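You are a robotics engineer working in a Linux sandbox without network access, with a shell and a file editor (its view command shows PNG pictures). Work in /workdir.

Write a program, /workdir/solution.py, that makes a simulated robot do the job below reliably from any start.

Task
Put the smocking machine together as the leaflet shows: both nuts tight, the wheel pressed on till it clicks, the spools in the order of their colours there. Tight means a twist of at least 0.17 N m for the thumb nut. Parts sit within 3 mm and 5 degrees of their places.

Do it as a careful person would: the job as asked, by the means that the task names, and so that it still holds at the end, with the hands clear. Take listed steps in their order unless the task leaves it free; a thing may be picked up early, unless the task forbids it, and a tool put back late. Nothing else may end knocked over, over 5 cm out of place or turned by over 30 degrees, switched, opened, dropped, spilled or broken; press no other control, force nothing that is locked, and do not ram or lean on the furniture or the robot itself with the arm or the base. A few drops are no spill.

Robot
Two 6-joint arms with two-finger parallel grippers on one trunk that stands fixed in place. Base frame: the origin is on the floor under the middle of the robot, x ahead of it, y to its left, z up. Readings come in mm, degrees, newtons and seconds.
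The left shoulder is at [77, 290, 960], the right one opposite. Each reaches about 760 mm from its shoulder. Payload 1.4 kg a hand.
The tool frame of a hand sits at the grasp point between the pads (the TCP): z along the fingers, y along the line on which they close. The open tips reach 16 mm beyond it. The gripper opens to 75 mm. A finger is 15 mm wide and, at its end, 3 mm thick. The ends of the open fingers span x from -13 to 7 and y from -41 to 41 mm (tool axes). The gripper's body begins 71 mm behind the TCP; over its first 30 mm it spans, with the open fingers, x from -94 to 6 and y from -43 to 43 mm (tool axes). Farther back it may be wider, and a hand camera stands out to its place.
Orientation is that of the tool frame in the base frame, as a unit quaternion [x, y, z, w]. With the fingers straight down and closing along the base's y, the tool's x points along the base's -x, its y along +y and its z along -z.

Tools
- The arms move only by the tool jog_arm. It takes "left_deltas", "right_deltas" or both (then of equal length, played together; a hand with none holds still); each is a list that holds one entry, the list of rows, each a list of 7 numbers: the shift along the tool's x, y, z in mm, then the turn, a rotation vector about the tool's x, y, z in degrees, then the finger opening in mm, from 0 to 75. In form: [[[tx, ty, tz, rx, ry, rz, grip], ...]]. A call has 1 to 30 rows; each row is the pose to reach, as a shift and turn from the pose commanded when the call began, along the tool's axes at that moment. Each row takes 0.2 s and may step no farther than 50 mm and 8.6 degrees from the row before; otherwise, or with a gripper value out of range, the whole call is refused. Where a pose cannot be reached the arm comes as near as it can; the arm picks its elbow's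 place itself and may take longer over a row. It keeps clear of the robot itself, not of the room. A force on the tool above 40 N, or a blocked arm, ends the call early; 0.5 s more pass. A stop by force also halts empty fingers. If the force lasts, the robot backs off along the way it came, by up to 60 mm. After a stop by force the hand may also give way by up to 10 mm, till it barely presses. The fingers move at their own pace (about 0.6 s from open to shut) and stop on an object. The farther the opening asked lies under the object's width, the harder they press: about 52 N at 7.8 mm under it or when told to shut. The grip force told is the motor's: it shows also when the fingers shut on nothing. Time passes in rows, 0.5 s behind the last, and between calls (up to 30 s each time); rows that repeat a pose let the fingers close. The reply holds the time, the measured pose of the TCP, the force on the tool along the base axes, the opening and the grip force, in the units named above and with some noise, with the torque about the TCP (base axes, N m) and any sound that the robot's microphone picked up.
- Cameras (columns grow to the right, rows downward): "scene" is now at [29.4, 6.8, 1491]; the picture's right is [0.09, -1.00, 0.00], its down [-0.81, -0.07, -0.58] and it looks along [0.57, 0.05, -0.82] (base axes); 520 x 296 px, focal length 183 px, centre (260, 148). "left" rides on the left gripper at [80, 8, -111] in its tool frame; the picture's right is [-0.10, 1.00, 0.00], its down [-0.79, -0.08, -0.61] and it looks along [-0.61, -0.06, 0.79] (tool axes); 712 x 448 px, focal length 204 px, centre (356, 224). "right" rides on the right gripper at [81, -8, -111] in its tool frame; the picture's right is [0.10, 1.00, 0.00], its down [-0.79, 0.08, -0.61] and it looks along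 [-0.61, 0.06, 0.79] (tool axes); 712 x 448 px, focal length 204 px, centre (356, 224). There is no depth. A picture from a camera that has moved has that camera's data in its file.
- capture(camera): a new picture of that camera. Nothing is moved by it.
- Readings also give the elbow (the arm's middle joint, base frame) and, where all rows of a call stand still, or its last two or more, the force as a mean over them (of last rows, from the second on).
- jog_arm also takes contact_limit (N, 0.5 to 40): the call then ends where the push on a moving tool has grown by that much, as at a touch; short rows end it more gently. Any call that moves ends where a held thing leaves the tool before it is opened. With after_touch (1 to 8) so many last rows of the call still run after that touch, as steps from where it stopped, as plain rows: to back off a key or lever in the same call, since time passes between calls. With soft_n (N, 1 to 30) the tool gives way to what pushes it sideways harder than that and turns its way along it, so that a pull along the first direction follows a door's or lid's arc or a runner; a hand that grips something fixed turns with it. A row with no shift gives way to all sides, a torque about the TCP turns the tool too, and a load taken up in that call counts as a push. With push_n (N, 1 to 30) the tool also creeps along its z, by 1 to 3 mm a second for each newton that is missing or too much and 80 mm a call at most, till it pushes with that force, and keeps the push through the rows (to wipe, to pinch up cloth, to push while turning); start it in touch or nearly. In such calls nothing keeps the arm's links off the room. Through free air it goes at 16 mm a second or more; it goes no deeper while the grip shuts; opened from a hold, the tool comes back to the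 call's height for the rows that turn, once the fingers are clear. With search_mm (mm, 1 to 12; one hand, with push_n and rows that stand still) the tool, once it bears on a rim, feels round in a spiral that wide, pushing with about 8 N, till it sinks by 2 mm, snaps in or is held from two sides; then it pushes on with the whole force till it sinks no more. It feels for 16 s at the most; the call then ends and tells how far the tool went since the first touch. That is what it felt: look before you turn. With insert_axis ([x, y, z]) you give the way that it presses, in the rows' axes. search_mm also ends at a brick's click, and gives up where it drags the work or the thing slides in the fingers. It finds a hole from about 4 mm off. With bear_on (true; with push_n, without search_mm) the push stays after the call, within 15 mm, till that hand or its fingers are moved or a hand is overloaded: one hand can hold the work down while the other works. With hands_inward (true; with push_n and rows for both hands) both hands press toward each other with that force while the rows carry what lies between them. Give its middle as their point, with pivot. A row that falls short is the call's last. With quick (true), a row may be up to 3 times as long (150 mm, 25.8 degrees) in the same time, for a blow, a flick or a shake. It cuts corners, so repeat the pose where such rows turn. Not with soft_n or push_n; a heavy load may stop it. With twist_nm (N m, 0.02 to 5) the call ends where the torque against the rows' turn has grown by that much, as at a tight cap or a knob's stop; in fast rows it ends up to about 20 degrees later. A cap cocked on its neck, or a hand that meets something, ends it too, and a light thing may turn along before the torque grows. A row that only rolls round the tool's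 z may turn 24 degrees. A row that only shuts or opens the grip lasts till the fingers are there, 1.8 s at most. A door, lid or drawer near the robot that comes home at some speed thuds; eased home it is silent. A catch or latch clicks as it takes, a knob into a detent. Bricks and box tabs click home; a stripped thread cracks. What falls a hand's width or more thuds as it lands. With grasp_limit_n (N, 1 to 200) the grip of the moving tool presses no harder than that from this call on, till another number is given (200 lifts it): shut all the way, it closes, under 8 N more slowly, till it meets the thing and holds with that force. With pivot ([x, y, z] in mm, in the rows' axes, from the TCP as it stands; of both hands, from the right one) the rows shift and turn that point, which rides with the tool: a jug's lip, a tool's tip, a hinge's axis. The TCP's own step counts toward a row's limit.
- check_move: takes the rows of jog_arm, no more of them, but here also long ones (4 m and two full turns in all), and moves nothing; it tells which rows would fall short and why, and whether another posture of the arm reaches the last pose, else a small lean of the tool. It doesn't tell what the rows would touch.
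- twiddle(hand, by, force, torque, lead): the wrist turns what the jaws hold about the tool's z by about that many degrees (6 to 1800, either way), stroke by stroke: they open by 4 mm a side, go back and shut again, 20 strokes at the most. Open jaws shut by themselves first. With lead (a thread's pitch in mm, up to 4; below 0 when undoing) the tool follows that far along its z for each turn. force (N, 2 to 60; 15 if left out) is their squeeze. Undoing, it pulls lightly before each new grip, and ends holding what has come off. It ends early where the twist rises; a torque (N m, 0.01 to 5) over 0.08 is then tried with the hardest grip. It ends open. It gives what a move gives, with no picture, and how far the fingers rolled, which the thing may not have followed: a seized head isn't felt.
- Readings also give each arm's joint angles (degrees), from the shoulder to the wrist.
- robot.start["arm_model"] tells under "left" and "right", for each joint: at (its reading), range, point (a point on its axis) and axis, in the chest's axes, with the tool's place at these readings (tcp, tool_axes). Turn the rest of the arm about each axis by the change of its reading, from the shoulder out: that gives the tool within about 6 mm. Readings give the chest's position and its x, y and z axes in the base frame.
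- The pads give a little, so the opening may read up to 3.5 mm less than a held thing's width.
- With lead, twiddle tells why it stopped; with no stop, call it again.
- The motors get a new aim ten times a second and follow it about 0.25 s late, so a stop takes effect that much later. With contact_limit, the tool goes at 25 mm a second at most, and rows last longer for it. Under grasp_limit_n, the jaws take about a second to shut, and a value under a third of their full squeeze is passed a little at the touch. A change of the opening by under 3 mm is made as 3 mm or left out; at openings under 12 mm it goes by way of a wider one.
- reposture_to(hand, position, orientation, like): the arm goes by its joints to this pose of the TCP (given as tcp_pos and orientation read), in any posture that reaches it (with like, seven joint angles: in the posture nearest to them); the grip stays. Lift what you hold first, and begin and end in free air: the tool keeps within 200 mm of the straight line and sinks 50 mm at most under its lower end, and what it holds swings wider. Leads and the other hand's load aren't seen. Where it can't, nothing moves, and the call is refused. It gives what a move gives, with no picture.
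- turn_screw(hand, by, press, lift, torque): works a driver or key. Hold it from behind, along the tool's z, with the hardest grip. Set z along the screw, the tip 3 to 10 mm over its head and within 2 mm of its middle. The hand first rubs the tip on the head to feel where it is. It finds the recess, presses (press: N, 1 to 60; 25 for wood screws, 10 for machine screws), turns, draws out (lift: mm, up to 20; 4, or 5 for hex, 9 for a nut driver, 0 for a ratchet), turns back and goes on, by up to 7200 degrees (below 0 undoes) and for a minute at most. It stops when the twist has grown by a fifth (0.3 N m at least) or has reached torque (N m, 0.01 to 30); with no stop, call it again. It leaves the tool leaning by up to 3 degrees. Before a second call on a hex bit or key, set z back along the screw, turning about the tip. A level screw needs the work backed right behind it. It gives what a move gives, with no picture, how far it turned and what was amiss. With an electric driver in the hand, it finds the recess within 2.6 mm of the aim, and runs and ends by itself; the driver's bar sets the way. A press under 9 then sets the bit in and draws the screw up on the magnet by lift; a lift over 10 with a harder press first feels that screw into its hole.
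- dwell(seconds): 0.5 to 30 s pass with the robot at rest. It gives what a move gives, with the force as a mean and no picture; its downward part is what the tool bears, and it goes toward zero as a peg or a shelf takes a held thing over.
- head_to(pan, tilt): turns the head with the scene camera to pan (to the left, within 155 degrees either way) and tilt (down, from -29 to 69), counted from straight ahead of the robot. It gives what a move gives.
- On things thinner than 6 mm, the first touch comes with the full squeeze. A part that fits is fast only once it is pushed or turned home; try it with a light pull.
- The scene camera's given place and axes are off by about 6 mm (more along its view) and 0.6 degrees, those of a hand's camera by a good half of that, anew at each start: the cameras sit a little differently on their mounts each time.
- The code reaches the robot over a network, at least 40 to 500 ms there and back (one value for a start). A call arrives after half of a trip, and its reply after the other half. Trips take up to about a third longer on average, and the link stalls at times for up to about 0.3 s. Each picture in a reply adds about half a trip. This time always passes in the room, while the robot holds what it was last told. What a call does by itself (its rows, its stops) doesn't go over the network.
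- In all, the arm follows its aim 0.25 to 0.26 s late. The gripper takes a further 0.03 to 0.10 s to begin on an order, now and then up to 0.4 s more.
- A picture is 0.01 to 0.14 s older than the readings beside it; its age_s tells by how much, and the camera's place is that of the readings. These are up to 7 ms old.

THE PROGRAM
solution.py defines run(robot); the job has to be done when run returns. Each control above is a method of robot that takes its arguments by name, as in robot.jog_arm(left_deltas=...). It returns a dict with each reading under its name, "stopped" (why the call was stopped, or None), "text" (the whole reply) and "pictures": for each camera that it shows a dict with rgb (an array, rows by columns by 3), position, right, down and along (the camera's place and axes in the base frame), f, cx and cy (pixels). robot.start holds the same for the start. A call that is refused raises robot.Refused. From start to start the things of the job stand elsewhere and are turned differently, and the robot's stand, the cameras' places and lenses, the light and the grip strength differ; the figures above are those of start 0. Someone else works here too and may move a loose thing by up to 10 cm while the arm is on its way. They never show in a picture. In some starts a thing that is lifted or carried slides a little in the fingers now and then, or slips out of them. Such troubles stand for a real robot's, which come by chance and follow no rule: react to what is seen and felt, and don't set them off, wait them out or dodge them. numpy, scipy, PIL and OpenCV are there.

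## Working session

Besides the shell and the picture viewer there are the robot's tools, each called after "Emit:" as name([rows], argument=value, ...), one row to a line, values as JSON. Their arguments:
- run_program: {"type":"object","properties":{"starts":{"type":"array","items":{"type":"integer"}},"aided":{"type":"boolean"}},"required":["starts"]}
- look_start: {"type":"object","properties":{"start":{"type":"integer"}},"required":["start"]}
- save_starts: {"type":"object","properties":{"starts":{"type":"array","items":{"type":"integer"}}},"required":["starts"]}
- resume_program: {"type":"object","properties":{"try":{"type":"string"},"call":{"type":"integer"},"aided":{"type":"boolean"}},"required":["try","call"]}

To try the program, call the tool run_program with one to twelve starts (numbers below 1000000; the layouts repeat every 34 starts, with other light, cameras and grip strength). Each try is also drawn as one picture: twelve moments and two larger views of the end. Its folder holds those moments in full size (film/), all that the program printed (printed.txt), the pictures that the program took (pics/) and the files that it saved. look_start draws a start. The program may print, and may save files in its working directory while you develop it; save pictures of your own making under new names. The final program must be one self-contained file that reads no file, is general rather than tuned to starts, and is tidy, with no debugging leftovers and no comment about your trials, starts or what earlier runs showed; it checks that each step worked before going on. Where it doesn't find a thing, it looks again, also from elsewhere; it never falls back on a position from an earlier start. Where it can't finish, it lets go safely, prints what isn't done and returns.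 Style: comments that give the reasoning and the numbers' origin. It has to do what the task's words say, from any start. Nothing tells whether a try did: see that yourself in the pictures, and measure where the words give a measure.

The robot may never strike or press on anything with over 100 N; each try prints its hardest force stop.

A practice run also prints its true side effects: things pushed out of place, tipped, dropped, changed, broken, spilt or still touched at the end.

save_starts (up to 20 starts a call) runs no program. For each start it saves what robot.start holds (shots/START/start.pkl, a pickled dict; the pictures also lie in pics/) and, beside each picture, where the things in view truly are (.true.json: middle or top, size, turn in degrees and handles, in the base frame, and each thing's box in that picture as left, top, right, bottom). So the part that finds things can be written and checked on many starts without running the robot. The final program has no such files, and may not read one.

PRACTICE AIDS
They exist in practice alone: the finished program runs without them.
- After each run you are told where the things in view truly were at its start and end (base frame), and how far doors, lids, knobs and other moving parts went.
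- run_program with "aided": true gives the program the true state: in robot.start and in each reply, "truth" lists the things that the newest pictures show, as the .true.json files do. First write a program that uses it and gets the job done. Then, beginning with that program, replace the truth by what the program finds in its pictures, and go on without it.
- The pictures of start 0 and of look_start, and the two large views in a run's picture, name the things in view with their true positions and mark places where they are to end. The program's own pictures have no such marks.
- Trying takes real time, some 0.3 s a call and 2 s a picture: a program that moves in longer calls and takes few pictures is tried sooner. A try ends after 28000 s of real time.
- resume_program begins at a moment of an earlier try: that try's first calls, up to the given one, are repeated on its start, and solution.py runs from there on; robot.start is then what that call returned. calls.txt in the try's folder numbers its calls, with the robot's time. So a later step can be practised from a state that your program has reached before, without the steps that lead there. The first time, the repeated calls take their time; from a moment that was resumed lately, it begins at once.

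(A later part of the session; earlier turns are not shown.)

```bash
cd /workdir; cat src/n_search.py src/o_job.py
```

```text
from m_wheel import *
# ----------------------------------------------------------------------------
# Looking about
# ----------------------------------------------------------------------------

GAZE = rot(Y, -15) @ Z  # in the tool frame: the camera's line that passes well in front of the open fingertips
# Spots to look at, for the left and the right hand: first round the board, then along the table's far parts.
SURVEY = ([(-150, 60), (20, 60), (20, 250), (20, 440), (-150, 440), (-150, 250)], [(-150, -130), (-150, -330), (30, -330), (20, -130)])
OUTSKIRTS = ([(-70, 150), (-200, 160), (-190, 540), (-60, 350), (90, 540), (150, 330), (140, 110)],
             [(-70, -40), (-200, -30), (-70, -240), (-180, -490), (50, -490), (150, -300), (140, -90)])


def viewpoint(arm, spot, relief, height=VIEW_HEIGHT, tilts=(-15, -5, 5, 15, 30)):
    """The cost and the joint angles of the easiest posture at that height from which the camera faces the spot."""
    best = np.inf, None
    for azimuth, tilt in itertools.product(range(-90, 91, 15), tilts):
        R = pointing(0 * Z, azimuth, tilt)[:3, :3]
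        ray, offset = R @ GAZE, R @ arm.mount[:3, 3]
        tool = pose(spot + ray * (height + offset[2] - spot[2]) / ray[2] - offset, R)
        q = arm.joints(tool)
        cost = ((tilt - tilts[1]) / 20) ** 2 + (q[5] / 50) ** 2 + (max(25 - spare(q), 0) / 10) ** 2
        if spare(q) > 3 and cost < best[0] and HAND_CLOUD.clearance(relief, tool, FULL_OPENING, wider=12) > 4:
            best = cost, q
    return best


def use(arm, arms):
    """Gets the other arm out of this one's way."""
    for other in arms:
        if other is not arm:
            other.park()
    return arm


def visit(arm, arms, spots, **options):
    """Views of those spots that the arm can face."""
    views, relief = [], arm.world.relief()
    for spot in spots:
        q = viewpoint(arm, spot, relief, **options)[1]
        if q is not None:
            use(arm, arms).travel(q, FULL_OPENING)
            views.append(arm.look())
    return [view for view in views if view.located]


def nearer(arms, spot, **options):
    relief = arms[0].world.relief()
    return min(arms, key=lambda arm: viewpoint(arm, spot, relief, **options)[0] + norm(apply(arm.site, shoulder(arm.side)) - spot) / 100)


def look_round(arms, spot):
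    """Three views of what lies within some 150 mm of a spot."""
    spot = np.r_[spot[:2], MAT]
    return visit(nearer(arms, spot), arms, spot + circle(0 * Z, Z, 65, 3)[0])


def survey(arms, spots):
    return [view for arm, mine in zip(arms, spots) for view in visit(arm, arms, [np.r_[spot, MAT] for spot in mine])]


def search(arms, views=()):
    """Looks for the lost parts: round where they were, then all over the board, then beyond it."""
    world, views = arms[0].world, list(views)
    for spots in (None, SURVEY, OUTSKIRTS):
        if spots and world.lost():
            views += survey(arms, spots)
        for thing in [] if spots else world.lost():
            views += [] if thing.T is None else look_round(arms, thing.T[:3, 3])
        check_loose(views, world)
        place_lost(views, world)
    return views


def calibrate(arm):
    """Finds the camera's mount and, from a first view of the board, the arm's errors."""
    for x, y, azimuth in ((-110, 170, -25), (-80, 120, -40), (-130, 240, 0)):
        arm.travel(arm.joints(pointing((x, y * arm.side, 880), azimuth * arm.side, 5)).clip(*JOINT_RANGE.T))
        if arm.find_mount() and arm.look().located:
            return
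    raise Trouble("the %s hand's camera does not make out its fingers and the board" % arm.name)


def find_world(robot):
    """The board and the leaflet, from the scene camera."""
    for pan, tilt in ((0, 52), (-15, 46), (15, 46), (0, 62), (0, 38)):
        robot.head_to(pan=pan, tilt=tilt)
        view = View(robot.capture(camera="scene")["pictures"]["scene"])
        board = find_board(view)
        if board is not None:
            world = World(inv(board))
            view.T = locate_camera(view, world.bodies(), world.site @ view.told, belief(15, 1.0)).T
            leaflet = find_leaflet(view)
            if leaflet is not None:
                world.scenery = [(LEAFLET, leaflet)]
                return world
    raise Trouble("the board and the leaflet are not in sight")


def read_leaflet(arms, views):
    """The spools' colours as the leaflet has them, from a close view of its drawing."""
    world = arms[0].world
    for height, aside in ((900, 0), (925, 0), (900, 40), (900, -40), (880, 0)):
        T = world.scenery[0][1]
        spot, options = apply(T, on_leaflet([DRAWN_THREADS[2] + (aside, 0)]))[0], dict(height=height, tilts=(30, 40, 50))
        for view in visit(nearer(arms, spot, **options), arms, [spot], **options):
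            others = world.machine() + [thing.body for thing in world.loose()]
            T = fit_thing(views + [view], LEAFLET, T, T, belief((10, 10, 2), (0.5, 0.5, 3)), others, (6, 4, 3, 2, 1.4, 1, 0.8)).T
            world.scenery = [(LEAFLET, T)]
            colours = drawn_colours(view, T)
            if colours is not None:
                return colours
    raise Trouble("the leaflet's drawing can't be read")
from n_search import *
# ----------------------------------------------------------------------------
# The job
# ----------------------------------------------------------------------------

ATTEMPTS = 8  # for each place


class Job:
    def __init__(self, robot):
        self.robot, self.arms, self.places = robot, [Arm(robot, "left"), Arm(robot, "right")], places()
        self.world = self.drawn = None

    def prepare(self):
        """Finds the board, the leaflet and all parts. Those that lie oddly get a closer look."""
        for arm in self.arms:
            arm.park()
        world = self.world = find_world(self.robot)
        views = []
        for arm in self.arms:
            arm.site, arm.world = world.site, world
        for arm, spots in zip(self.arms, SURVEY):
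            calibrate(use(arm, self.arms))
            views += visit(arm, self.arms, [np.r_[spot, MAT] for spot in spots])
        place_lost(views, world)
        self.drawn = read_leaflet(self.arms, views)
        for thing in world.loose():
            thing.lost = thing.leaning or not thing.kind.upright(thing.T)
        if world.lost():
            search(self.arms, views)

    def spool_order(self):
        """The spools as they belong on the pins, from the left."""
        spools = [thing for thing in self.world.things if thing.kind is SPOOL]
        for spool in spools:
            spool.lost |= spool.colour is None
        if any(spool.colour is None for spool in spools):
            raise Trouble("a spool is missing")
        return [spools[k] for k in match_colours(self.drawn, [spool.colour for spool in spools])]

    def part_for(self, place):
        things = [thing for thing in self.world.loose() if thing.kind is place.kind]
        if place.kind is SPOOL:
            right = self.spool_order()[PIN_Y.index(place.T[1, 3])]
            things = [thing for thing in things if thing is right] or ([] if right.lost else things)
        if not things:
            raise Trouble("the part for the %s is missing" % place.name)
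        return min(things, key=lambda thing: norm(thing.T[:3, 3] - place.T[:3, 3]))

    def pick_up(self, thing, move):
        trace("=====", thing.kind.name, thing.T[:3, 3], move.arm.name, "%.1f" % move.cost, "to", move.left[:3, 3], "call", self.robot.n)  # DEV
        take(use(move.arm, self.arms), thing, move)
        lift(move.arm)
        check_hold(move.arm)

    def clear_away(self, things):
        """Carries the first of these parts that a hand can get at to a free spot."""
        for thing in things:
            relief = self.world.relief(but=thing)
            start = Station(thing.kind, thing.T).rate(self.arms, relief).check(relief)
            if np.isfinite(start.costs).any():
                move = move_aside(thing, start, self.arms, self.world.relief())
                self.pick_up(thing, move)
                put_down(move.arm, move.left)
                return

    def nearest(self, points, but=None):
        """The loose parts within a hand's width of these points, the nearest first."""
        distance = {t: min(norm((t.T[:3, 3] - p)[:2]) for p in points) for t in self.world.loose() if t is not but}
        return sorted((t for t in distance if distance[t] < 90), key=distance.get)

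    def bring(self, place):
        """Brings the right part into the place, by way of stops on the mat if need be. Returns the arm that holds it."""
        world, thing = self.world, self.part_for(place)
        for other in world.loose():
            if other is not thing and world.level(other.T[None, :3, 3])[0] == BASE:
                self.clear_away([other])
        for _ in range(4):
            goal = place.station(world)
            try:
                move = next_move(thing, goal, self.arms, world.relief(but=thing))
            except Trouble:
                self.clear_away(self.nearest([thing.T[:3, 3], goal.T[:3, 3]], but=thing))
                raise
            likeness = inv(world.base[1]) @ move.left
            self.pick_up(thing, move)
            if move.end is goal:
                seat(move.arm, place, likeness)
                thing.T, thing.fitted, place.thing = shifted(world.base[1] @ likeness, -place.way * place.short), True, thing
                return move.arm
            put_down(move.arm, move.left)
        raise Trouble("the %s gets no nearer to its place" % thing.kind.name)

    def fit_wheel(self, place):
        left, right = self.arms
        if place.thing is None:
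            left.heard = right.heard = ""
            self.bring(place)
        if right.thing is not place.thing:  # it sits on its spigot, but only the right hand can press it from there
            if left.thing:
                release(left)
            relief = self.world.relief(but=place.thing)
            station = Station(WHEEL, place.thing.T, -Y * 10).rate([right], relief).check(relief)
            move = Move([right], station, station)
            if not np.isfinite(move.cost):
                raise Trouble("the right hand can't get at the wheel")
            take(use(right, self.arms), place.thing, move)
        if not clicked(left, right):
            press_wheel(right, left)
        place.thing.T = self.world.base[1] @ place.T
        centre_roller(right, place)
        release(right)
        if sits([right.look()], self.world, place.thing) is False:
            raise Trouble("the wheel does not sit right")

    def fill(self, place):
        if place.kind is WHEEL:
            self.fit_wheel(place)
        elif place.thing is None:
            arm = self.bring(place)
            release(arm)
            views = [arm.look()]
            if sits(views, self.world, place.thing) is False:
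                views += look_round(self.arms, place.T[:3, 3])
                if sits(views, self.world, place.thing) is False:
                    unfit(views, self.world, place)
                    raise Trouble("the %s does not sit right" % place.name)
        if place.kind is NUT:
            strokes = plan_strokes(self.arms, place)
            use(strokes.arm, self.arms)
            tighten(strokes, place)
        place.done = True

    def free_hands(self):
        """Each hand lets go where that is safe: a part in its place stays there, any other goes onto the mat."""
        for arm in self.arms:
            thing = arm.thing
            if thing:
                arm.send(arm.ease())
            if thing and arm.width < 3:
                thing.held, thing.lost, arm.thing, arm.load = False, not thing.fitted, None, 0.0
                if thing.lost:
                    thing.T = arm.tool() @ arm.grasp
            elif thing and thing.fitted:
                release(arm)
            elif thing:
                lift(arm)
                start = Station(thing.kind, arm.tool() @ arm.grasp)
                start.costs = np.full((1, *start.tools.shape[:2]), np.inf)
                start.costs[0, 0, arm.hold] = 0
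                put_down(arm, move_aside(thing, start, [arm], self.world.relief()).left)
            elif arm.opening == 0 and arm.width > 3:
                arm.send(arm.ease())
                arm.set_fingers(min(arm.width + 11, FULL_OPENING))

    def inspect(self, spots):
        """Looks at the machine, and opens those places anew whose parts can be put right without undoing others.
        Returns the places whose parts are seen amiss."""
        views = survey(self.arms, spots)
        for view in views[:1]:
            follow_base(view, self.world)
        amiss = [place for place in self.places if place.thing and sits(views, self.world, place.thing) is False]
        for place in amiss:
            later = self.places[self.places.index(place):]
            on_top = place.kind is SPOOL or all(p.thing is None or p.kind is place.kind for p in later)
            if on_top and place.kind is not WHEEL and not (place.kind is NUT and place.thing.T[2, 3] < place.T[2, 3] + 5.5):
                unfit(views, self.world, place)
        return views, amiss

    def recover(self, place):
        """Takes stock after something went wrong. If it keeps going wrong, no loose part's place is trusted."""
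        self.free_hands()
        for thing in self.world.loose() if place.failures % 4 == 0 else []:
            thing.lost = True
            thing.T = None
        views = self.inspect(([(-10, 70)], [(-10, -70)]))[0]
        check_loose(views, self.world)
        if self.world.lost():
            search(self.arms, views)

    def assemble(self):
        troubled = None
        while not all(place.done for place in self.places):
            try:
                if troubled:
                    self.recover(troubled)
                troubled = next(place for place in self.places if not place.done)
                self.fill(troubled)
                print("fitted:", troubled.name)
                trace("DONE", troubled.name, self.robot.n, self.robot.last["clock"])  # DEV
                troubled = None
            except Trouble as trouble:
                print("%s: %s" % (troubled.name, trouble))
                trace("TROUBLE", troubled.name, trouble, self.robot.n, self.robot.last["clock"])  # DEV
                troubled.failures += 1
                if troubled.failures >= ATTEMPTS:
                    raise

    def check(self):
        """The last look at the whole machine. Returns what is amiss; places that can be put right are open again."""
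        views, amiss = self.inspect(([(-10, 70), (-60, 30)], [(-60, -30), (-10, -90)]))
        pins = [place for place in self.places if place.kind is SPOOL]
        colours = [place.thing and thread_colour(views, self.world, place.thing) for place in pins]
        if all(colour is not None for colour in colours):
            for place, colour in zip(pins, colours):
                place.thing.colour = colour
            for place, spool in zip(pins, self.spool_order()):
                if place.thing is not spool:
                    amiss.append(place)
                    unfit(views, self.world, place)
        return amiss

    def leave(self):
        """Lets go of whatever is held and takes both hands clear."""
        for step in [self.free_hands] * 2 + [arm.park for arm in self.arms] * 2:
            try:
                step()
            except Trouble as trouble:
                print("while leaving:", trouble)


def run(robot):
    robot = Rec(robot)  # DEV
    job, amiss = Job(robot), []
    robot.job = job  # DEV
    try:
        job.prepare()
        for _ in range(3):
            job.assemble()
            amiss = job.check()
            if all(place.done for place in job.places):
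                break
    except (Trouble, robot.Refused) as trouble:
        print("giving up:", trouble)
    job.leave()
    undone = [place.name for place in job.places if place in amiss or not place.done]
    print("not done: " + ", ".join(undone) if undone else "the machine is put together")
    robot.judge(job)  # DEV
```

```bash
cd /workdir; cat src/e_find.py src/l_nut.py src/m_wheel.py
```

```text
from e_view import *
# ----------------------------------------------------------------------------
# Finding parts: patches that stand out from the surface under them, then the kind and pose that explain their edges
# ----------------------------------------------------------------------------

TABLE_TOP = np.array([[-228.0, -590.0], [300.0, 650.0]])  # where parts are looked for: the free part of the table


def paint(labels, view, corners, value):
    """Fills the outline of a convex body into a picture of labels."""
    local = apply(inv(view.T), corners)
    front, behind = local[local[:, 2] >= 5], local[local[:, 2] < 5]
    if len(front):  # what lies behind the camera is cut off
        cuts = [a + (b - a) * (a[2] - 5) / (a[2] - b[2]) for a in front for b in behind]
        local = np.vstack([front] + cuts)
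        uv = view.centre + view.f * local[:, :2] / local[:, 2:]
        cv2.fillConvexPoly(labels, cv2.convexHull(np.round(uv).astype(np.int32)), value)


def surfaces(view, world):
    """For each pixel the number of the bare surface that it should show (1 table, 2 mat, ...), else 0."""
    labels = np.zeros(view.size[::-1], np.uint8)
    paint(labels, view, box_corners((*TABLE_TOP[0] + 2, TABLE), (*TABLE_TOP[1], TABLE)), 1)
    floors = world.floors()
    for number, (solid, T) in enumerate(floors, 2):
        lo, hi = solid.corners.min(0), solid.corners.max(0)
        inset = 5.5 if number == 2 else 1.0  # the mat has a wooden rim
        paint(labels, view, apply(T, solid.corners), 0)
        paint(labels, view, apply(T, box_corners((*lo[:2] + inset, hi[2]), (*hi[:2] - inset, hi[2]))), number)
    for shape, T in world.bodies() + [(s, view.T @ T) for s, T in view.riders]:
        for solid in shape.solids:
            if not any(solid is floor for floor, _ in floors):
                paint(labels, view, apply(T, solid.corners), 0)
    kernel = np.ones((5, 5), np.uint8)
    return np.where(cv2.erode(labels, kernel) == cv2.dilate(labels, kernel), labels, 0)


def oddness(view, world):
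    """For each pixel whether it differs from the surface round it: from -1 (no) to 1 (yes), 0 where there is no telling."""
    labels = surfaces(view, world)
    tone, odd = view.tone * np.float32([1, 2, 2]), np.zeros(labels.shape, np.float32)
    for number in np.unique(labels[labels > 0]):
        mine = labels == number
        usual = np.median(tone[mine], axis=0)
        for limit in (0.3, 0.15):  # wood grain and soft shadows stay under 0.15
            weight = (mine * (0.01 + (np.linalg.norm(tone - usual, axis=2) < limit))).astype(np.float32)
            usual = cv2.blur(tone * weight[..., None], (61, 61)) / (cv2.blur(weight, (61, 61))[..., None] + 1e-6)
        odd[mine] = np.clip((np.linalg.norm(tone - usual, axis=2)[mine] - 0.18) / 0.1, -1, 1)
    return odd


def sharpness(view, points):
    """Pixels per mm at these points; 0 outside the picture."""
    uv, depth = view.project(points)
    return view.inside(uv, 6) * (depth > 20) * view.f / np.linalg.norm(points - view.T[:3, 3], axis=-1)


def patches(views, world):
    """Places where the views agree that something lies that is not known, the plainest first."""
    x, y = np.meshgrid(*[np.arange(lo, hi, 2.0) for lo, hi in TABLE_TOP.T], indexing="ij")
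    grid = np.stack([x, y, x], -1)
    grid[..., 2] = world.level(grid) + 4
    bare = world.relief().height(grid, 0) < grid[..., 2]
    total, weights = 0, 0
    for view in views:
        view.odd = oddness(view, world)
        uv = view.project(grid)[0]
        weight = bare * sharpness(view, grid).clip(0, 1.5) ** 3
        total = total + weight * sample(np.maximum(view.odd, 0), uv)
        weights = weights + weight * sample(np.abs(view.odd), uv)
    mean = cv2.GaussianBlur(total, (0, 0), 2.5) / (cv2.GaussianBlur(weights, (0, 0), 2.5) + 0.05)
    mean *= cv2.GaussianBlur(np.float32(bare), (0, 0), 2.5)
    patches.map = mean  # DEV
    peaks = (mean == cv2.dilate(mean, np.ones((5, 5)))) & (mean > 0.4)
    _, _, stats, middles = cv2.connectedComponentsWithStats(np.uint8(mean > 0.5))
    for column, row in middles[1:][stats[1:, cv2.CC_STAT_AREA] > 150]:  # a long part's peak may be far from its middle
        peaks[int(row), int(column)] = True
    return grid[peaks][distinct(mean[peaks], grid[peaks], 11, 30)] if peaks.any() else []


def best_views(views, point, others, count):
    """The views that show the surroundings of a point largest and least hidden."""
    near = point + box_corners((-9, -9, 0), (9, 9, 10))
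    worth = np.array([(sharpness(v, near).clip(0, 1.3) * ~v.hidden(near, others)).mean() for v in views])
    return [views[k] for k in np.argsort(-worth)[:count] if worth[k] > max(0.3, 0.4 * worth.max())]


def close_up(view, spot, radius):
    """What lies round a spot, redrawn at one pixel a mm as if the camera looked straight at it."""
    eye = view.T[:3, 3]
    R = swing(view.T[:3, 2], spot - eye) @ view.T[:3, :3]
    u, v = np.meshgrid(*[np.arange(-radius, radius) + 0.5] * 2)
    uv = view.project(spot + u[..., None] * R[:, 0] + v[..., None] * R[:, 1])[0]
    rgb = cv2.GaussianBlur(view.rgb, (0, 0), 0.35 * view.f / view.project(spot)[1])
    near = View(dict(rgb=sample(rgb, uv), position=eye, right=R[:, 0], down=R[:, 1], along=R[:, 2], f=norm(spot - eye), cx=radius, cy=radius))
    near.riders = [(shape, inv(near.T) @ view.T @ T) for shape, T in view.riders]
    near.odd = sample(view.odd, uv) * view.inside(uv)
    return near


def postures(kind, spot, world):
    """The ways in which a part may lie at a spot, as (pose, leaning). Next to a step it may lean on that, tipped
    over one of its own edges."""
    ways = circle(0 * Z, Z, 1.0, 24)[0]
    levels = world.level(spot + ways * 24)
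    uphill, found = unit((levels - levels.mean()) @ ways), []
    for rest in kind.rests:
        period = 0 if kind.round and abs(rest[2, 2]) > 0.9 else 180 if len(kind.flips) > 1 else 360
        reach = np.linalg.norm((kind.corners @ rest.T)[:, :2], axis=1).max()
        for yaw in np.linspace(0, period, int(np.radians(period) * reach / 4.5) + 1, endpoint=False):
            R = rot(Z, yaw)
            found += [(kind.resting(R @ rest, *spot[:2], level), False) for level in np.unique(levels)]
            for side, lean in itertools.product((R @ X, -R @ X, R @ Y, -R @ Y) if period else [uphill], (14, 30, 44)):
                if side @ uphill > 0.3:
                    found.append((kind.resting(rot(np.cross(side, Z), lean) @ R @ rest, *spot[:2], levels.min()), True))
    return found


def silhouette(view, shape, T):
    mask = np.zeros(view.size[::-1], np.uint8)
    for solid in shape.solids:
        paint(mask, view, apply(T, solid.corners), 1)
    return mask


def best_shift(views, kind, T, reach=16):
    """The score of the level shift of the pose T that agrees best with close-ups, and the shifted pose."""
    shifts = np.zeros(((reach + 1) ** 2, 3))
    shifts[:, :2], score = np.mgrid[-reach:reach + 1:2, -reach:reach + 1:2].reshape(2, -1).T, 0
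    for view in views:
        points, tangents, weights = view.edges([(kind.shape, T)])
        uv, normal = view.normals(points, tangents)
        k = np.round(np.arctan2(normal[:, 1], normal[:, 0]) * DIRECTIONS / np.pi).astype(int) % DIRECTIONS
        moves = view.project(T[:3, 3] + shifts)[0] - view.project(T[:3, 3])[0]
        at = np.round(uv + moves[:, None]).clip(0, view.size - 1).astype(int)
        score = score + (view.edge_maps(1.4)[k, at[..., 1], at[..., 0]] - 0.07) @ weights
        covered = cv2.matchTemplate(np.pad(view.odd, reach), np.float32(silhouette(view, kind.shape, T)), cv2.TM_CCORR)
        score = score + 0.02 * sample(covered, moves[None] + reach)[0]
    return score.max(), shifted(T, shifts[score.argmax()])


def resting_belief(leaning, doubt):
    """What is known of a part's pose before it is looked at: lying flat fixes its height and tilt."""
    return belief((doubt, doubt, 1.5 if leaning else 0.15), (6, 6, 2 * doubt) if leaning else (0.4, 0.4, 2 * doubt))


class Offer:
    """One explanation of a patch. Its score counts the pixels of edge that are found, less a third for each that
    should be, and a twentieth for each pixel of its area that stands out."""

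    def __init__(self, views, kind, T, leaning, others):
        fit = fit_thing(views, kind.shape, T, T, resting_belief(leaning, 4), others, (3, 2, 1.3, 0.9))
        masks = [silhouette(view, kind.shape, fit.T) > 0 for view in views]
        covered = sum(view.odd[mask].sum() for view, mask in zip(views, masks))
        self.kind, self.T, self.leaning, self.share = kind, fit.T, leaning, fit.share
        self.odd = covered / max(sum(mask.sum() for mask in masks), 1)
        self.score = (fit.found - fit.visible / 3 + covered / 20) / len(views) * (0.9 if leaning else 1)

    def rests(self, world, relief):
        """Whether a part can lie so: it touches what is under it, and is not inside anything but a thin peg."""
        cloud = apply(self.T, self.kind.cloud)
        above = cloud[:, 2] - relief.height(cloud, 0)
        if self.leaning:
            return (above < -2).mean() < 0.04 and (cloud[:, 2] - relief.height(cloud, 2))[cloud[:, 2] > cloud[:, 2].min() + 4].min() < 3
        return (above < -2).mean() < 0.08 and np.abs(world.level(self.T[:3, 3] + box_corners((-3, -3, 0), (3, 3, 0))) - cloud[:, 2].min()).min() < 1.5


def explain(views, world, spot, kinds):
    """What may lie at a spot, the best offer first."""
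    others, relief = world.bodies(), world.relief()
    radius = int(max(np.linalg.norm(kind.corners, axis=1).max() for kind in kinds)) + 26
    views = [close_up(view, spot, radius) for view in best_views(views, spot, others, 4)]
    if not views:
        return []
    others = [(shape, T) for shape, T in others if any(norm(apply(T, s.middle) - spot) < s.radius + 120 for s in shape.solids)]
    guesses = [(*best_shift(views[:3], kind, T), kind, leaning) for kind in kinds for T, leaning in postures(kind, spot, world)]
    guesses.sort(key=lambda guess: -guess[0])
    offers = [Offer(views, kind, T, leaning, others) for kind, leaning in itertools.product(kinds, (False, True))
              for score, T, *_ in [g for g in guesses if g[2] is kind and g[3] == leaning][:5] if score > max(0, 0.55 * guesses[0][0])]
    return sorted((offer for offer in offers if offer.rests(world, relief)), key=lambda offer: -offer.score)


def shade(view, points):
    """The logarithm of the red, green and blue at these points; the 8 keeps the grain of dark areas down."""
    return np.log(sample(view.rgb, view.project(points)[0][None])[0] + 8.0)


def thread_colour(views, world, spool):
    """The colour of a spool's thread. It is taken against the grey mat, since each camera has its own cast."""
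    round_it = circle(0 * Z, Z, 1.0, 36)[0]
    normals = np.tile(round_it, (5, 1)) @ spool.T[:3, :3].T
    points = apply(spool.T, np.vstack([round_it * 11.2 + Z * z for z in (-8, -4, 0, 4, 8)]))
    colours = []
    for view in views:
        facing = (normals * unit(view.T[:3, 3] - points)).sum(1) * sharpness(view, points) > 0.25
        seen = points[facing & ~view.hidden(points, world.bodies())]
        mat = view.rgb[surfaces(view, world) == 2] if len(seen) else []
        if len(mat) > 1000:
            colours.append(shade(view, seen) - np.log(np.median(mat, axis=0) + 8))
    return np.median(np.vstack(colours), axis=0) if colours else None


def check_loose(views, world):
    """Marks the loose parts as lost that the views should show well and don't. Returns them."""
    gone = []
    for thing in world.loose():
        others = world.bodies(but=thing)
        near = [view for view in best_views(views, thing.T[:3, 3], others, 3) if sharpness(view, thing.T[:3, 3]) > 0.6]
        if near:
            fit = fit_thing(near, thing.kind.shape, thing.T, thing.T, resting_belief(thing.leaning, 1.5), others, (2, 1.3, 0.9))
            if fit.visible > 70 and fit.share < 0.5: trace("  weak", thing.kind.name, thing.T[:3, 3], "%.2f %d" % (fit.share, fit.visible))  # DEV
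            if fit.visible > 70 and fit.share < 0.3:
                gone.append(thing)
    for thing in gone:
        thing.lost = True
    return gone


def check_holders(views, world):
    """Looks for lost parts in the board's rack, cradle and stand."""
    for kind, T in HOLDERS:
        thing = next((t for t in world.lost() if t.kind is kind), None)
        if thing and all(norm(t.T[:3, 3] - T[:3, 3]) > 15 for t in world.loose()):
            others = world.bodies()
            starts = [T @ pose(Z * slid) for slid in ((0, -6, 6, -12, 12) if kind in (DRIVE_ROLLER, TOP_ROLLER) else (0,))]
            near = best_views(views, T[:3, 3], others, 4)
            fit = best_fit([fit_thing(near, kind.shape, start, start, belief((1, 1.5, 0.3), 0.5), others) for start in starts])
            trace("holder", kind.name, "%.2f %d" % (fit.share, fit.found), gap(fit.T, T))  # DEV
            if fit.share > 0.5 and fit.found > 100:
                thing.T, thing.lost, thing.leaning = fit.T, False, False


def place_lost(views, world):
    """Gives the lost parts their places, as far as the views show them. A part that is found hides its own patch
    and edges from the search for the next."""
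    def accept(offer):
        mine = [t for t in world.lost() if t.kind is offer.kind]
        if mine and offer.rests(world, world.relief()):
            thing, others = min(mine, key=lambda t: 0 if t.T is None else norm(t.T[:3, 3] - offer.T[:3, 3])), world.bodies()
            thing.T = fit_thing(best_views(views, offer.T[:3, 3], others, 4), thing.kind.shape, offer.T, offer.T,
                                resting_belief(offer.leaning, 1.5), others, (1.5, 1, 0.8)).T
            thing.lost, thing.leaning = False, offer.leaning
            found.append(thing)
            trace("found", thing.kind.name, thing.T[:3, 3], thing.T[2, :3], offer.leaning, "%d %.2f %.2f" % (offer.score, offer.share, offer.odd))  # DEV

    def taken(spot):
        return any(np.linalg.norm((apply(t.T, t.kind.cloud) - spot)[:, :2], axis=1).min() < 5 for t in found)

    check_holders(views, world)
    found = []
    for least_score in (70, 45):  # a part's outline scores 55 or more, shadows and the board's corners under 45
        doubtful = []
        for spot in patches(views, world) if world.lost() else []:
            kinds = [kind for kind in PARTS if any(t.kind is kind for t in world.lost())]
            for offer in explain(views, world, spot, kinds)[:1] if kinds and not taken(spot) else []:
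                if offer.score > 70 and offer.share > 0.6 and offer.odd > 0.5:
                    accept(offer)
                elif offer.score > least_score and offer.share > 0.5 and offer.odd > -0.1:
                    doubtful.append(offer)
        for offer in sorted(doubtful, key=lambda offer: -offer.score):
            accept(offer)
    for thing in found:
        if thing.kind is SPOOL:
            thing.colour = thread_colour(views, world, thing)
from k_seat import *
# ----------------------------------------------------------------------------
# Screwing a nut down. The robot's own twiddle turns about the tool's z as it is read, which is degrees off and
# can't be stood upright at far places; so the strokes are made here, about the stud's true axis
# ----------------------------------------------------------------------------

PITCH = 1.0  # mm a turn, as the nut is seen to sink
STROKE, NUT_OPENING = 140, 36.0  # degrees that one call's rows can turn, and 6 mm of room on each side of the nut
TIGHT = 0.25  # N m: half as much again as the task's 0.17, for the torque is only reckoned from the motors


class Strokes:
    """An arm, the fingers' tilt, their tips' height over the nut's middle, and the azimuths (clockwise) of a stroke."""

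    def __init__(self, arm, tilt, rise, centres, relief):
        self.arm, self.tilt, self.rise, self.cost = arm, tilt, rise, np.inf
        azimuths = np.arange(180, -181, -5)
        tools = np.array([self.tools(centre, azimuths) for centre in centres])
        q = arm.joints(np.concatenate([tools, shifted(tools[:1], Z * 20)]))
        left = spare(q).min(0)
        for opening in (24, NUT_OPENING + 2):
            left[left > 4] *= HAND_CLOUD.clearance(relief, tools[-1, left > 4], opening) >= 0
        for first, count in itertools.product(range(len(azimuths)), range(7, STROKE // 5 + 2)):
            some = slice(first, first + count)
            if len(left[some]) == count and left[some].min() > 4:
                strain = (max(22 - left[some].min(), 0) / 15) ** 2 + (max(70 - q[0, some, 2].min(), 0) / 30) ** 2
                cost = 3 * STROKE / (5 * count - 5) + ((tilt - 15) / 25) ** 2 + rise / 2 + strain
                if cost < self.cost:
                    self.cost, self.start, self.end = cost, azimuths[first], azimuths[some][-1]

    def tools(self, centre, azimuths):
        return np.array([pointing(centre + Z * self.rise, azimuth, self.tilt) @ pose(-TIP_MIDDLE) for azimuth in azimuths])

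    def turn(self, centre, start, end, opening, **options):
        """One call: the fingers shut or open, then the hand swings round the stud, easing in and out."""
        count = min(int(abs(end - start) / 5.4) + 2, 27)
        t = np.arange(1, count + 1) / count
        aims = self.arm.commands(self.arm.joints(self.tools(centre, start + (end - start) * t * t * (3 - 2 * t))))[0]
        self.arm.send([self.arm.aim] + aims + aims[-1:] * 2, opening, **options)

    def make(self, centre, **options):
        """Turns the nut by one stroke, bearing on it with 2 N, and comes back open. Returns the twist that was
        reached, which is the limit's where that ended the stroke."""
        arm = self.arm
        arm.load = -2.0
        try:
            self.turn(centre, self.start, self.end, 0.0, **options)
            twist = arm.moment[2]
        except Trouble as stop:
            trace("  stop", stop, arm.moment)  # DEV
            if not ("twist_nm" in options and any(word in str(stop) for word in ("twist", "torque"))):
                raise
            twist = options["twist_nm"]
        finally:
            arm.load = 0.0
        middle = (self.start + self.end) / 2
        width, azimuth = arm.width, middle + wrap(heading(arm.tool()[:3, 1]) - 90 - middle)
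        trace("  stroke", options, "%.2f %.2f" % (twist, arm.moment[2]), width, "%.0f" % azimuth, arm.force)  # DEV
        if "twist_nm" in options:
            arm.send(arm.ease())
        self.turn(centre, azimuth, self.start, NUT_OPENING)
        if not 20 < width < 26.5:
            raise Trouble("the fingers did not get hold of the nut on its stud")
        return twist


def plan_strokes(arms, place):
    world = arms[0].world
    centres, relief = [place.thing.T[:3, 3], apply(world.base[1], place.T[:3, 3])], world.relief(but=place.thing)
    best = min((Strokes(arm, tilt, rise, centres, relief) for arm in arms for tilt in range(5, 61, 5) for rise in (-1.0, 0.5)),
               key=lambda strokes: strokes.cost)
    if not np.isfinite(best.cost):
        raise Trouble("no hand has room to turn the %s" % place.name)
    trace("strokes", best.arm.name, best.tilt, best.rise, best.start, best.end, best.cost)  # DEV
    return best


def tighten(strokes, place):
    """Runs the nut down under a light grip, which slips once it is seated, then turns it with a firm grip until
    the twist has twice reached the limit."""
    arm, nut, world = strokes.arm, place.thing, strokes.arm.world
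    lead = PITCH * (strokes.start - strokes.end) / 360

    def measure(expected):
        """The nut's height over its seat, and its middle, as seen."""
        view, home = arm.look(), world.base[1] @ place.T
        start = shifted(home, Z * expected)
        fit = fit_thing([view], NUT.shape, start, start, belief(1, 1), world.bodies(but=nut))
        trace("nut", "%.2f" % fit.share, fit.T[:3, 3] - home[:3, 3], arm.robot.true(NUT, fit.T, True))  # DEV
        if fit.share < 0.4:
            raise Trouble("the %s is not seen on its stud" % place.name)
        nut.T = shifted(home, Z * max(fit.T[2, 3] - home[2, 3], 0))
        return nut.T[2, 3] - home[2, 3], np.r_[(fit.T[:2, 3] + home[:2, 3]) / 2, nut.T[2, 3]]

    def start(centre):
        return strokes.tools(centre, [strokes.start])[0]

    arm.travel(arm.joints(shifted(start(nut.T[:3, 3]), Z * 18)), NUT_OPENING)
    follow_base(arm.look(), world)
    arm.slide(start(nut.T[:3, 3]))
    first = height = nut.T[2, 3] - place.T[2, 3]
    seated = stops = 0
    for count in range(int(16 / lead)):
        height, centre = measure(max(height - lead * (count > 0), 0))
        if norm(gap(arm.tool(), start(centre))[:3]) > 1.5:
            arm.steer(start(centre))
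        if height > 1.0 and count * lead < first + 1:  # heights are seen to about half a mm
            strokes.make(centre, grasp_limit_n=15)
            continue
        seated += lead * (height < 1.5)
        tight = strokes.make(centre, grasp_limit_n=40 if seated < 1.5 + 2 * lead else 60, twist_nm=TIGHT) >= TIGHT
        stops = stops + 1 if tight else 0
        if stops == 2 or seated > 1.5 + 6 * lead:
            break
    height = measure(0)[0]
    arm.slide(shifted(arm.tool(), Z * 20))
    if height > 1.5 or stops < 2:
        raise Trouble("the %s does not come tight on its seat" % place.name)
    nut.T = world.base[1] @ place.T
from l_nut import *
# ----------------------------------------------------------------------------
# Pressing the wheel home. That takes up to 25 N, which would shove the machine across the mat, so the other hand
# bears against the far bearing block, in line with the push
# ----------------------------------------------------------------------------

TIP_CORNERS = box_corners((TIP_REAR, -2.5, TIP), (TIP_FRONT, 2.5, TIP))  # of the shut fingers
BLOCK_FACE = np.array([SLOT_X, SLOT_Y + 9.9, CHEEK_FOOT + 47])


def backing_pose(arm):
    """The tool's pose with a corner of its shut fingers on the left block's outer face, and that corner. The rest of
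    the hand leans well away from the cheek, the wrist gives little, and the camera is high enough to see the board."""
    face, relief, options = apply(arm.world.base[1], BLOCK_FACE), arm.world.relief(), []
    for azimuth, tilt, roll in itertools.product(range(-110, -39, 10), range(35, 71, 5), range(0, 360, 20)):
        R = pointing(0 * Z, azimuth, tilt)[:3, :3] @ rot(Z, roll)
        corner = TIP_CORNERS[(TIP_CORNERS @ R[1]).argmin()]
        tool = pose(face - R @ corner, R)
        q = arm.joints(np.array([tool, shifted(tool, 20 * Y), shifted(tool, 20 * Y + 30 * Z)]))
        hand = apply(tool, np.vstack(HAND_CLOUD.points(0, rough=True))) - face
        left, low = spare(q).min(), max(900 - (tool @ arm.mount)[2, 3], 0)
        if left > 8 and (hand[:, 1] > 0.3 * np.minimum(hand[:, 2], 50) - 4)[hand[:, 2] < 70].all():
            cost = (norm(arm.give(q[0], -20 * Y, at=corner)) / 10) ** 2 + (max(25 - left, 0) / 12) ** 2 + (low / 60) ** 2
            options.append((cost, tool, corner))
            options[-1] += ((azimuth, tilt, roll, left, low, cost),)  # DEV
    for _, tool, corner, *note in sorted(options, key=lambda option: option[0]):
        if HAND_CLOUD.clearance(relief, shifted(tool, 7 * Y), 0) >= 0:
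            trace("backing", note); backing_pose.note = note[0]  # DEV
            return tool, corner
    raise Trouble("the %s hand has no room behind the machine's left cheek" % arm.name)


def clicked(*arms):
    return any(sound in arm.heard for arm in arms for sound in ("snap", "click"))


def press_wheel(arm, other):
    """Both hands push toward each other, 4 N harder each time, until the wheel is heard to click."""
    backing, corner = backing_pose(other)
    other.travel(other.joints(shifted(backing, 20 * Y)), 0.0)
    other.look()
    other.slide(shifted(backing, 9 * Y))
    other.look()
    other.steer(shifted(backing, 6 * Y), corner)
    hub, held = arm.grasp[:3, 3], arm.q.copy()
    try:
        for force in range(3, 44, 4):
            drift = (apply(other.tool(), corner) - apply(backing, corner)) * [1, 0, 1]
            behind = other.nearly(shifted(backing, -0.7 * drift), corner)
            aims = {arm: arm.neutral(held) + arm.give(held, Y * force, at=hub),
                    other: other.neutral(behind) + other.give(behind, -Y * force, at=corner)}
            jog({a: list(np.linspace(a.aim, aim, 6)[1:]) + [aim] * 2 for a, aim in aims.items()})
            trace("  press", force, arm.force, other.force, gap(other.tool(), backing), gap(arm.tool(), arm.tool(held)), arm.heard.strip())  # DEV
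            if clicked(arm, other) or norm(arm.force) > 34:  # the robot stops at 40 N
                break
    finally:
        rest = {a: a.neutral(a.q) for a in (arm, other)}
        jog({a: list(np.linspace(a.aim, aim, 8)[1:]) + [aim] for a, aim in rest.items()})
        other.slide(shifted(other.tool(), 20 * Y))
    if not clicked(arm, other):
        raise Trouble("the wheel has not clicked")


def centre_roller(arm, place):
    """The push has slid the drive roller to the end of its play; the wheel, now fast on it, draws it back."""
    for _ in range(4):
        T = check_hold(arm, base=True)
        miss = apply(inv(arm.world.base[1]), T[:3, 3])[1] - place.T[1, 3]
        trace("  wheel off", miss)  # DEV
        if abs(miss) < 0.8:
            break
        push(arm, shifted(T, -Y * miss), 0 * Z, 1.5, way=-Y * np.sign(miss))
```

```bash
cd /workdir; cat dev/harness.py; wc -l runs/027_start1*/trace.txt; grep -n "TROUBLE\|DONE\|=====\|!!" runs/027_start103/trace.txt | cut -c1-170
```

```text
import sys,pickle,time,traceback,os
import numpy as np, cv2
NAMES={'cheek':'slotted cheek','spool':'gathering spool'}
class Rec:
    """wraps robot: counts calls, records them; truth (aided runs) is used for logging only"""
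    def __init__(s,robot,n0=0):
        s._r=robot; s.start=robot.start; s.Refused=robot.Refused; s.n=n0; s.log=[]; s.truth=None; s.notes=[]; s.last=dict(robot.start); s.B=None; s.t0=time.time(); s.job=None; s.recent=[]
        s.note(robot.start)
    def note(s,r):
        if r.get('truth'):
            s.truth=r['truth']; s.recent=(s.recent+[r['truth']])[-12:]
            for t in s.truth:
                if s.B is None and t['name']=='top roller': s.B=np.array([t['centre'][0]-70,t['centre'][1]+250,0])
    def __getattr__(s,name):
        if name.startswith('_'): raise AttributeError(name)
        f=getattr(s._r,name)
        def call(**k):
            s.n+=1
            try: r=f(**k)
            except s.Refused as e:
                s.log.append((s.n,name,k,{'refused':str(e)})); raise
            q=dict(r); q.pop('text',None)
            if q.get('pictures'): q['pictures']={c:{a:b for a,b in p.items() if a!='rgb'} for c,p in q['pictures'].items()}
            s.log.append((s.n,name,k,q)); s.last.update(r); s.note(r)
            if r.get('heard') or r.get('stopped'): open('trace.txt','a').write('!! call %d %s %s\n'%(s.n,r.get('heard'),r.get('stopped')))
            if s.n%100==0: s.save()
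            return r
        return call
    def save(s):
        pickle.dump((s.log,s.notes),open('log.pkl','wb'))
    def true(s,kind,T,yaw=False):
        if not s.truth or s.B is None: return '#%d'%s.n
        c=kind.corners; p=T[:3,:3]@((c.min(0)+c.max(0))/2)+T[:3,3]
        m=[t for t in s.truth if t['name']==NAMES.get(kind.name,kind.name)]
        if not m: return '#%d T?'%s.n
        t=min(m,key=lambda t:np.linalg.norm(t['centre']-s.B-p)); d=t['centre']-s.B-p
        return '#%d T(%.1f %.1f %.1f)'%(s.n,*d)+(' yaw %d tilt %d'%(t['yaw'],t['tilt']) if yaw else '')
    def judge(s,job):
        s.save()
        out='clock %.0f calls %d real %.0f cpu %.0f'%(s.last['clock'],s.n,time.time()-s.t0,time.process_time())
        if s.truth and s.B is not None:
            L=[t for tr in s.recent[-4:][::-1] for t in tr]
            b=[t for t in L if t['name'].endswith('base')]
            if b:
                b=b[0]; a=np.radians(b['yaw']+90); R=np.array([[np.cos(a),-np.sin(a),0],[np.sin(a),np.cos(a),0],[0,0,1]]); o=np.r_[b['centre'][:2],0]
                out+=' base %s yaw %s'%((o-s.B)[:2],b['yaw']); worst=[]
                for p in job.places:
                    c=p.kind.corners; q=R@(p.T[:3,:3]@((c.min(0)+c.max(0))/2)+p.T[:3,3])+o
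                    m=[t for t in L if t['name']==NAMES.get(p.kind.name,p.kind.name)]
                    if not m: worst.append((99,p.name,None)); continue
                    t=min(m,key=lambda t:np.linalg.norm(t['centre']-q)); d=t['centre']-q
                    worst.append((np.linalg.norm(d),p.name,t['tilt'])); open('trace.txt','a').write('JUDGE %s %s yaw %s tilt %s\n'%(p.name,d.round(1),t['yaw'],t['tilt']))
                out+=' worst '+', '.join('%s %.1f'%(n,d) for d,n,_ in sorted(worst,key=lambda w:-w[0])[:3])
        print(out); open('trace.txt','a').write('END '+out+'\n')
    def show(s,view,things,others=(),T=None,r=56):
        T=things[0][1] if T is None else T
        c=things[0][0].corners(); c=T[:3,:3]@((c.min(0)+c.max(0))/2)+T[:3,3]; sc=3
        c=view.project(c)[0]; x0=int(np.clip(c[0]-r,0,view.size[0]-2*r)); y0=int(np.clip(c[1]-r,0,view.size[1]-2*r))
        im=cv2.resize(view.rgb[y0:y0+2*r,x0:x0+2*r,::-1],None,fx=sc,fy=sc,interpolation=cv2.INTER_CUBIC)
        uv=np.round((view.project(view.edges(things,others)[0])[0]-[x0,y0]+.5)*sc-.5).astype(int); uv=uv[((uv>=0)&(uv<2*r*sc)).all(1)]
        im[uv[:,1],uv[:,0]]=(0,255,255); im=np.ascontiguousarray(im[::-1,::-1]); cv2.putText(im,str(s.n),(3,14),0,.5,(0,255,255),1)
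        cv2.imwrite('dbg_%04d.jpg'%s.n,im,[cv2.IMWRITE_JPEG_QUALITY,92])
  950 runs/027_start103/trace.txt
  127 runs/027_start109/trace.txt
  410 runs/027_start123/trace.txt
 1487 total
39:===== cheek [ 49.86 215.18 751.16] left 3.0 to [ 25. -85. 753.] call 53
66:DONE right cheek 79 191.6
67:===== cheek [ 49.87 285.02 750.97] left 0.1 to [ 25.  85. 753.] call 79
96:DONE left cheek 106 244.5
97:===== drive roller [   0.09 -250.03  766.96] right 0.7 to [ 25.   0. 787.] call 106
132:DONE drive roller 138 309.1
133:===== bearing block [-25.43 275.13 756.4 ] left 10.8 to [-160.   -30.   756.1] call 138
150:===== bearing block [-159.71  -30.27  756.11] right 1.8 to [ 25. -85. 800.] call 159
179:DONE right bearing block 186 417.2
180:===== bearing block [-129.81  469.9   746.98] left 2.0 to [ 25.71  85.24 800.  ] call 186
238:TROUBLE left bearing block the bearing block jams 237 530.6
249:===== bearing block [-47.46 226.49 756.15] left 2.2 to [ 25.2   84.78 800.  ] call 251
256:TROUBLE left bearing block things have moved about the bearing block 254 583.3
282:===== bearing block [-47.54 226.53 756.2 ] left 2.0 to [ 25.2   84.78 800.  ] call 284
289:TROUBLE left bearing block things have moved about the bearing block 286 680.6
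324:===== bearing block [-26.48 228.93 756.09] left 2.0 to [ 25.2   84.78 800.  ] call 337
327:TROUBLE left bearing block the bearing block is not where it was 340 854.1
379:===== bearing block [-113.46 -196.41  756.16] right 11.1 to [-160.   -30.   756.1] call 403
382:TROUBLE left bearing block the bearing block is not where it was 405 1111.9
395:===== bearing block [-26.93 228.45 756.09] left 2.3 to [ 38.02  84.78 800.  ] call 417
399:TROUBLE left bearing block things have moved about the bearing block 420 1154.2
411:===== bearing block [-26.41 229.18 756.09] left 2.1 to [ 38.02  84.78 800.  ] call 432
449:TROUBLE left bearing block the left arm does not reach there 462 1248.5
461:===== bearing block [-54.35 231.6  756.12] left 2.1 to [ 38.02  84.78 800.  ] call 476
496:DONE left bearing block 511 1352.2
497:===== top roller [  70.02 -248.07  766.73] right 1.0 to [ 33.31  -0.52 813.  ] call 511
529:DONE top roller 544 1422.1
530:===== top strap [-106.51 -105.25  752.8 ] right 4.6 to [ 28.15 -85.36 824.3 ] call 544
572:DONE right top strap 584 1504.9
573:===== top strap [-162.38   39.78  753.07] left 5.4 to [ 38.48  84.32 824.3 ] call 584
606:DONE left top strap 615 1569.2
607:===== thumb nut [-113.17 -197.99  755.78] right 0.2 to [ 44.27 -86.05 835.5 ] call 615
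669:TROUBLE right thumb nut the thumb nut does not go in 671 1683.1
685:===== thumb nut [ -17.67 -253.17  755.84] right 0.2 to [ 45.08 -85.86 835.49] call 687
743:TROUBLE right thumb nut the thumb nut does not go in 739 1838.4
759:===== thumb nut [ -20.31 -245.69  755.77] right 0.2 to [ 45.73 -85.64 835.49] call 755
821:TROUBLE right thumb nut the thumb nut does not go in 811 2003.6
837:===== thumb nut [ -20.2  -254.53  755.79] right 0.2 to [ 45.73 -85.64 835.49] call 828
840:TROUBLE right thumb nut the thumb nut is not where it was 831 2074.2
877:===== thumb nut [ -20.63 -247.98  761.36] right 7.3 to [ 45.73 -85.64 835.49] call 865
940:TROUBLE right thumb nut the thumb nut does not go in 924 2387.3
941:!! call 929 None stopped in row 29 (right hand): the force on the tool passed its limit at 47 N (the readings are from after the stop); the commanded pose is now the 
942:TROUBLE right thumb nut stopped in row 29 (right hand): the force on the tool passed its limit at 47 N (the readings are from after the stop); the commanded pose is n
943:!! call 932 None stopped in row 5 (right hand): the force on the tool passed its limit at 41 N (the readings are from after the stop); the commanded pose is now the m
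944:TROUBLE right thumb nut stopped in row 5 (right hand): the force on the tool passed its limit at 41 N (the readings are from after the stop); the commanded pose is no
949:TROUBLE right thumb nut the thumb nut is not where it was 941 2446.1
```

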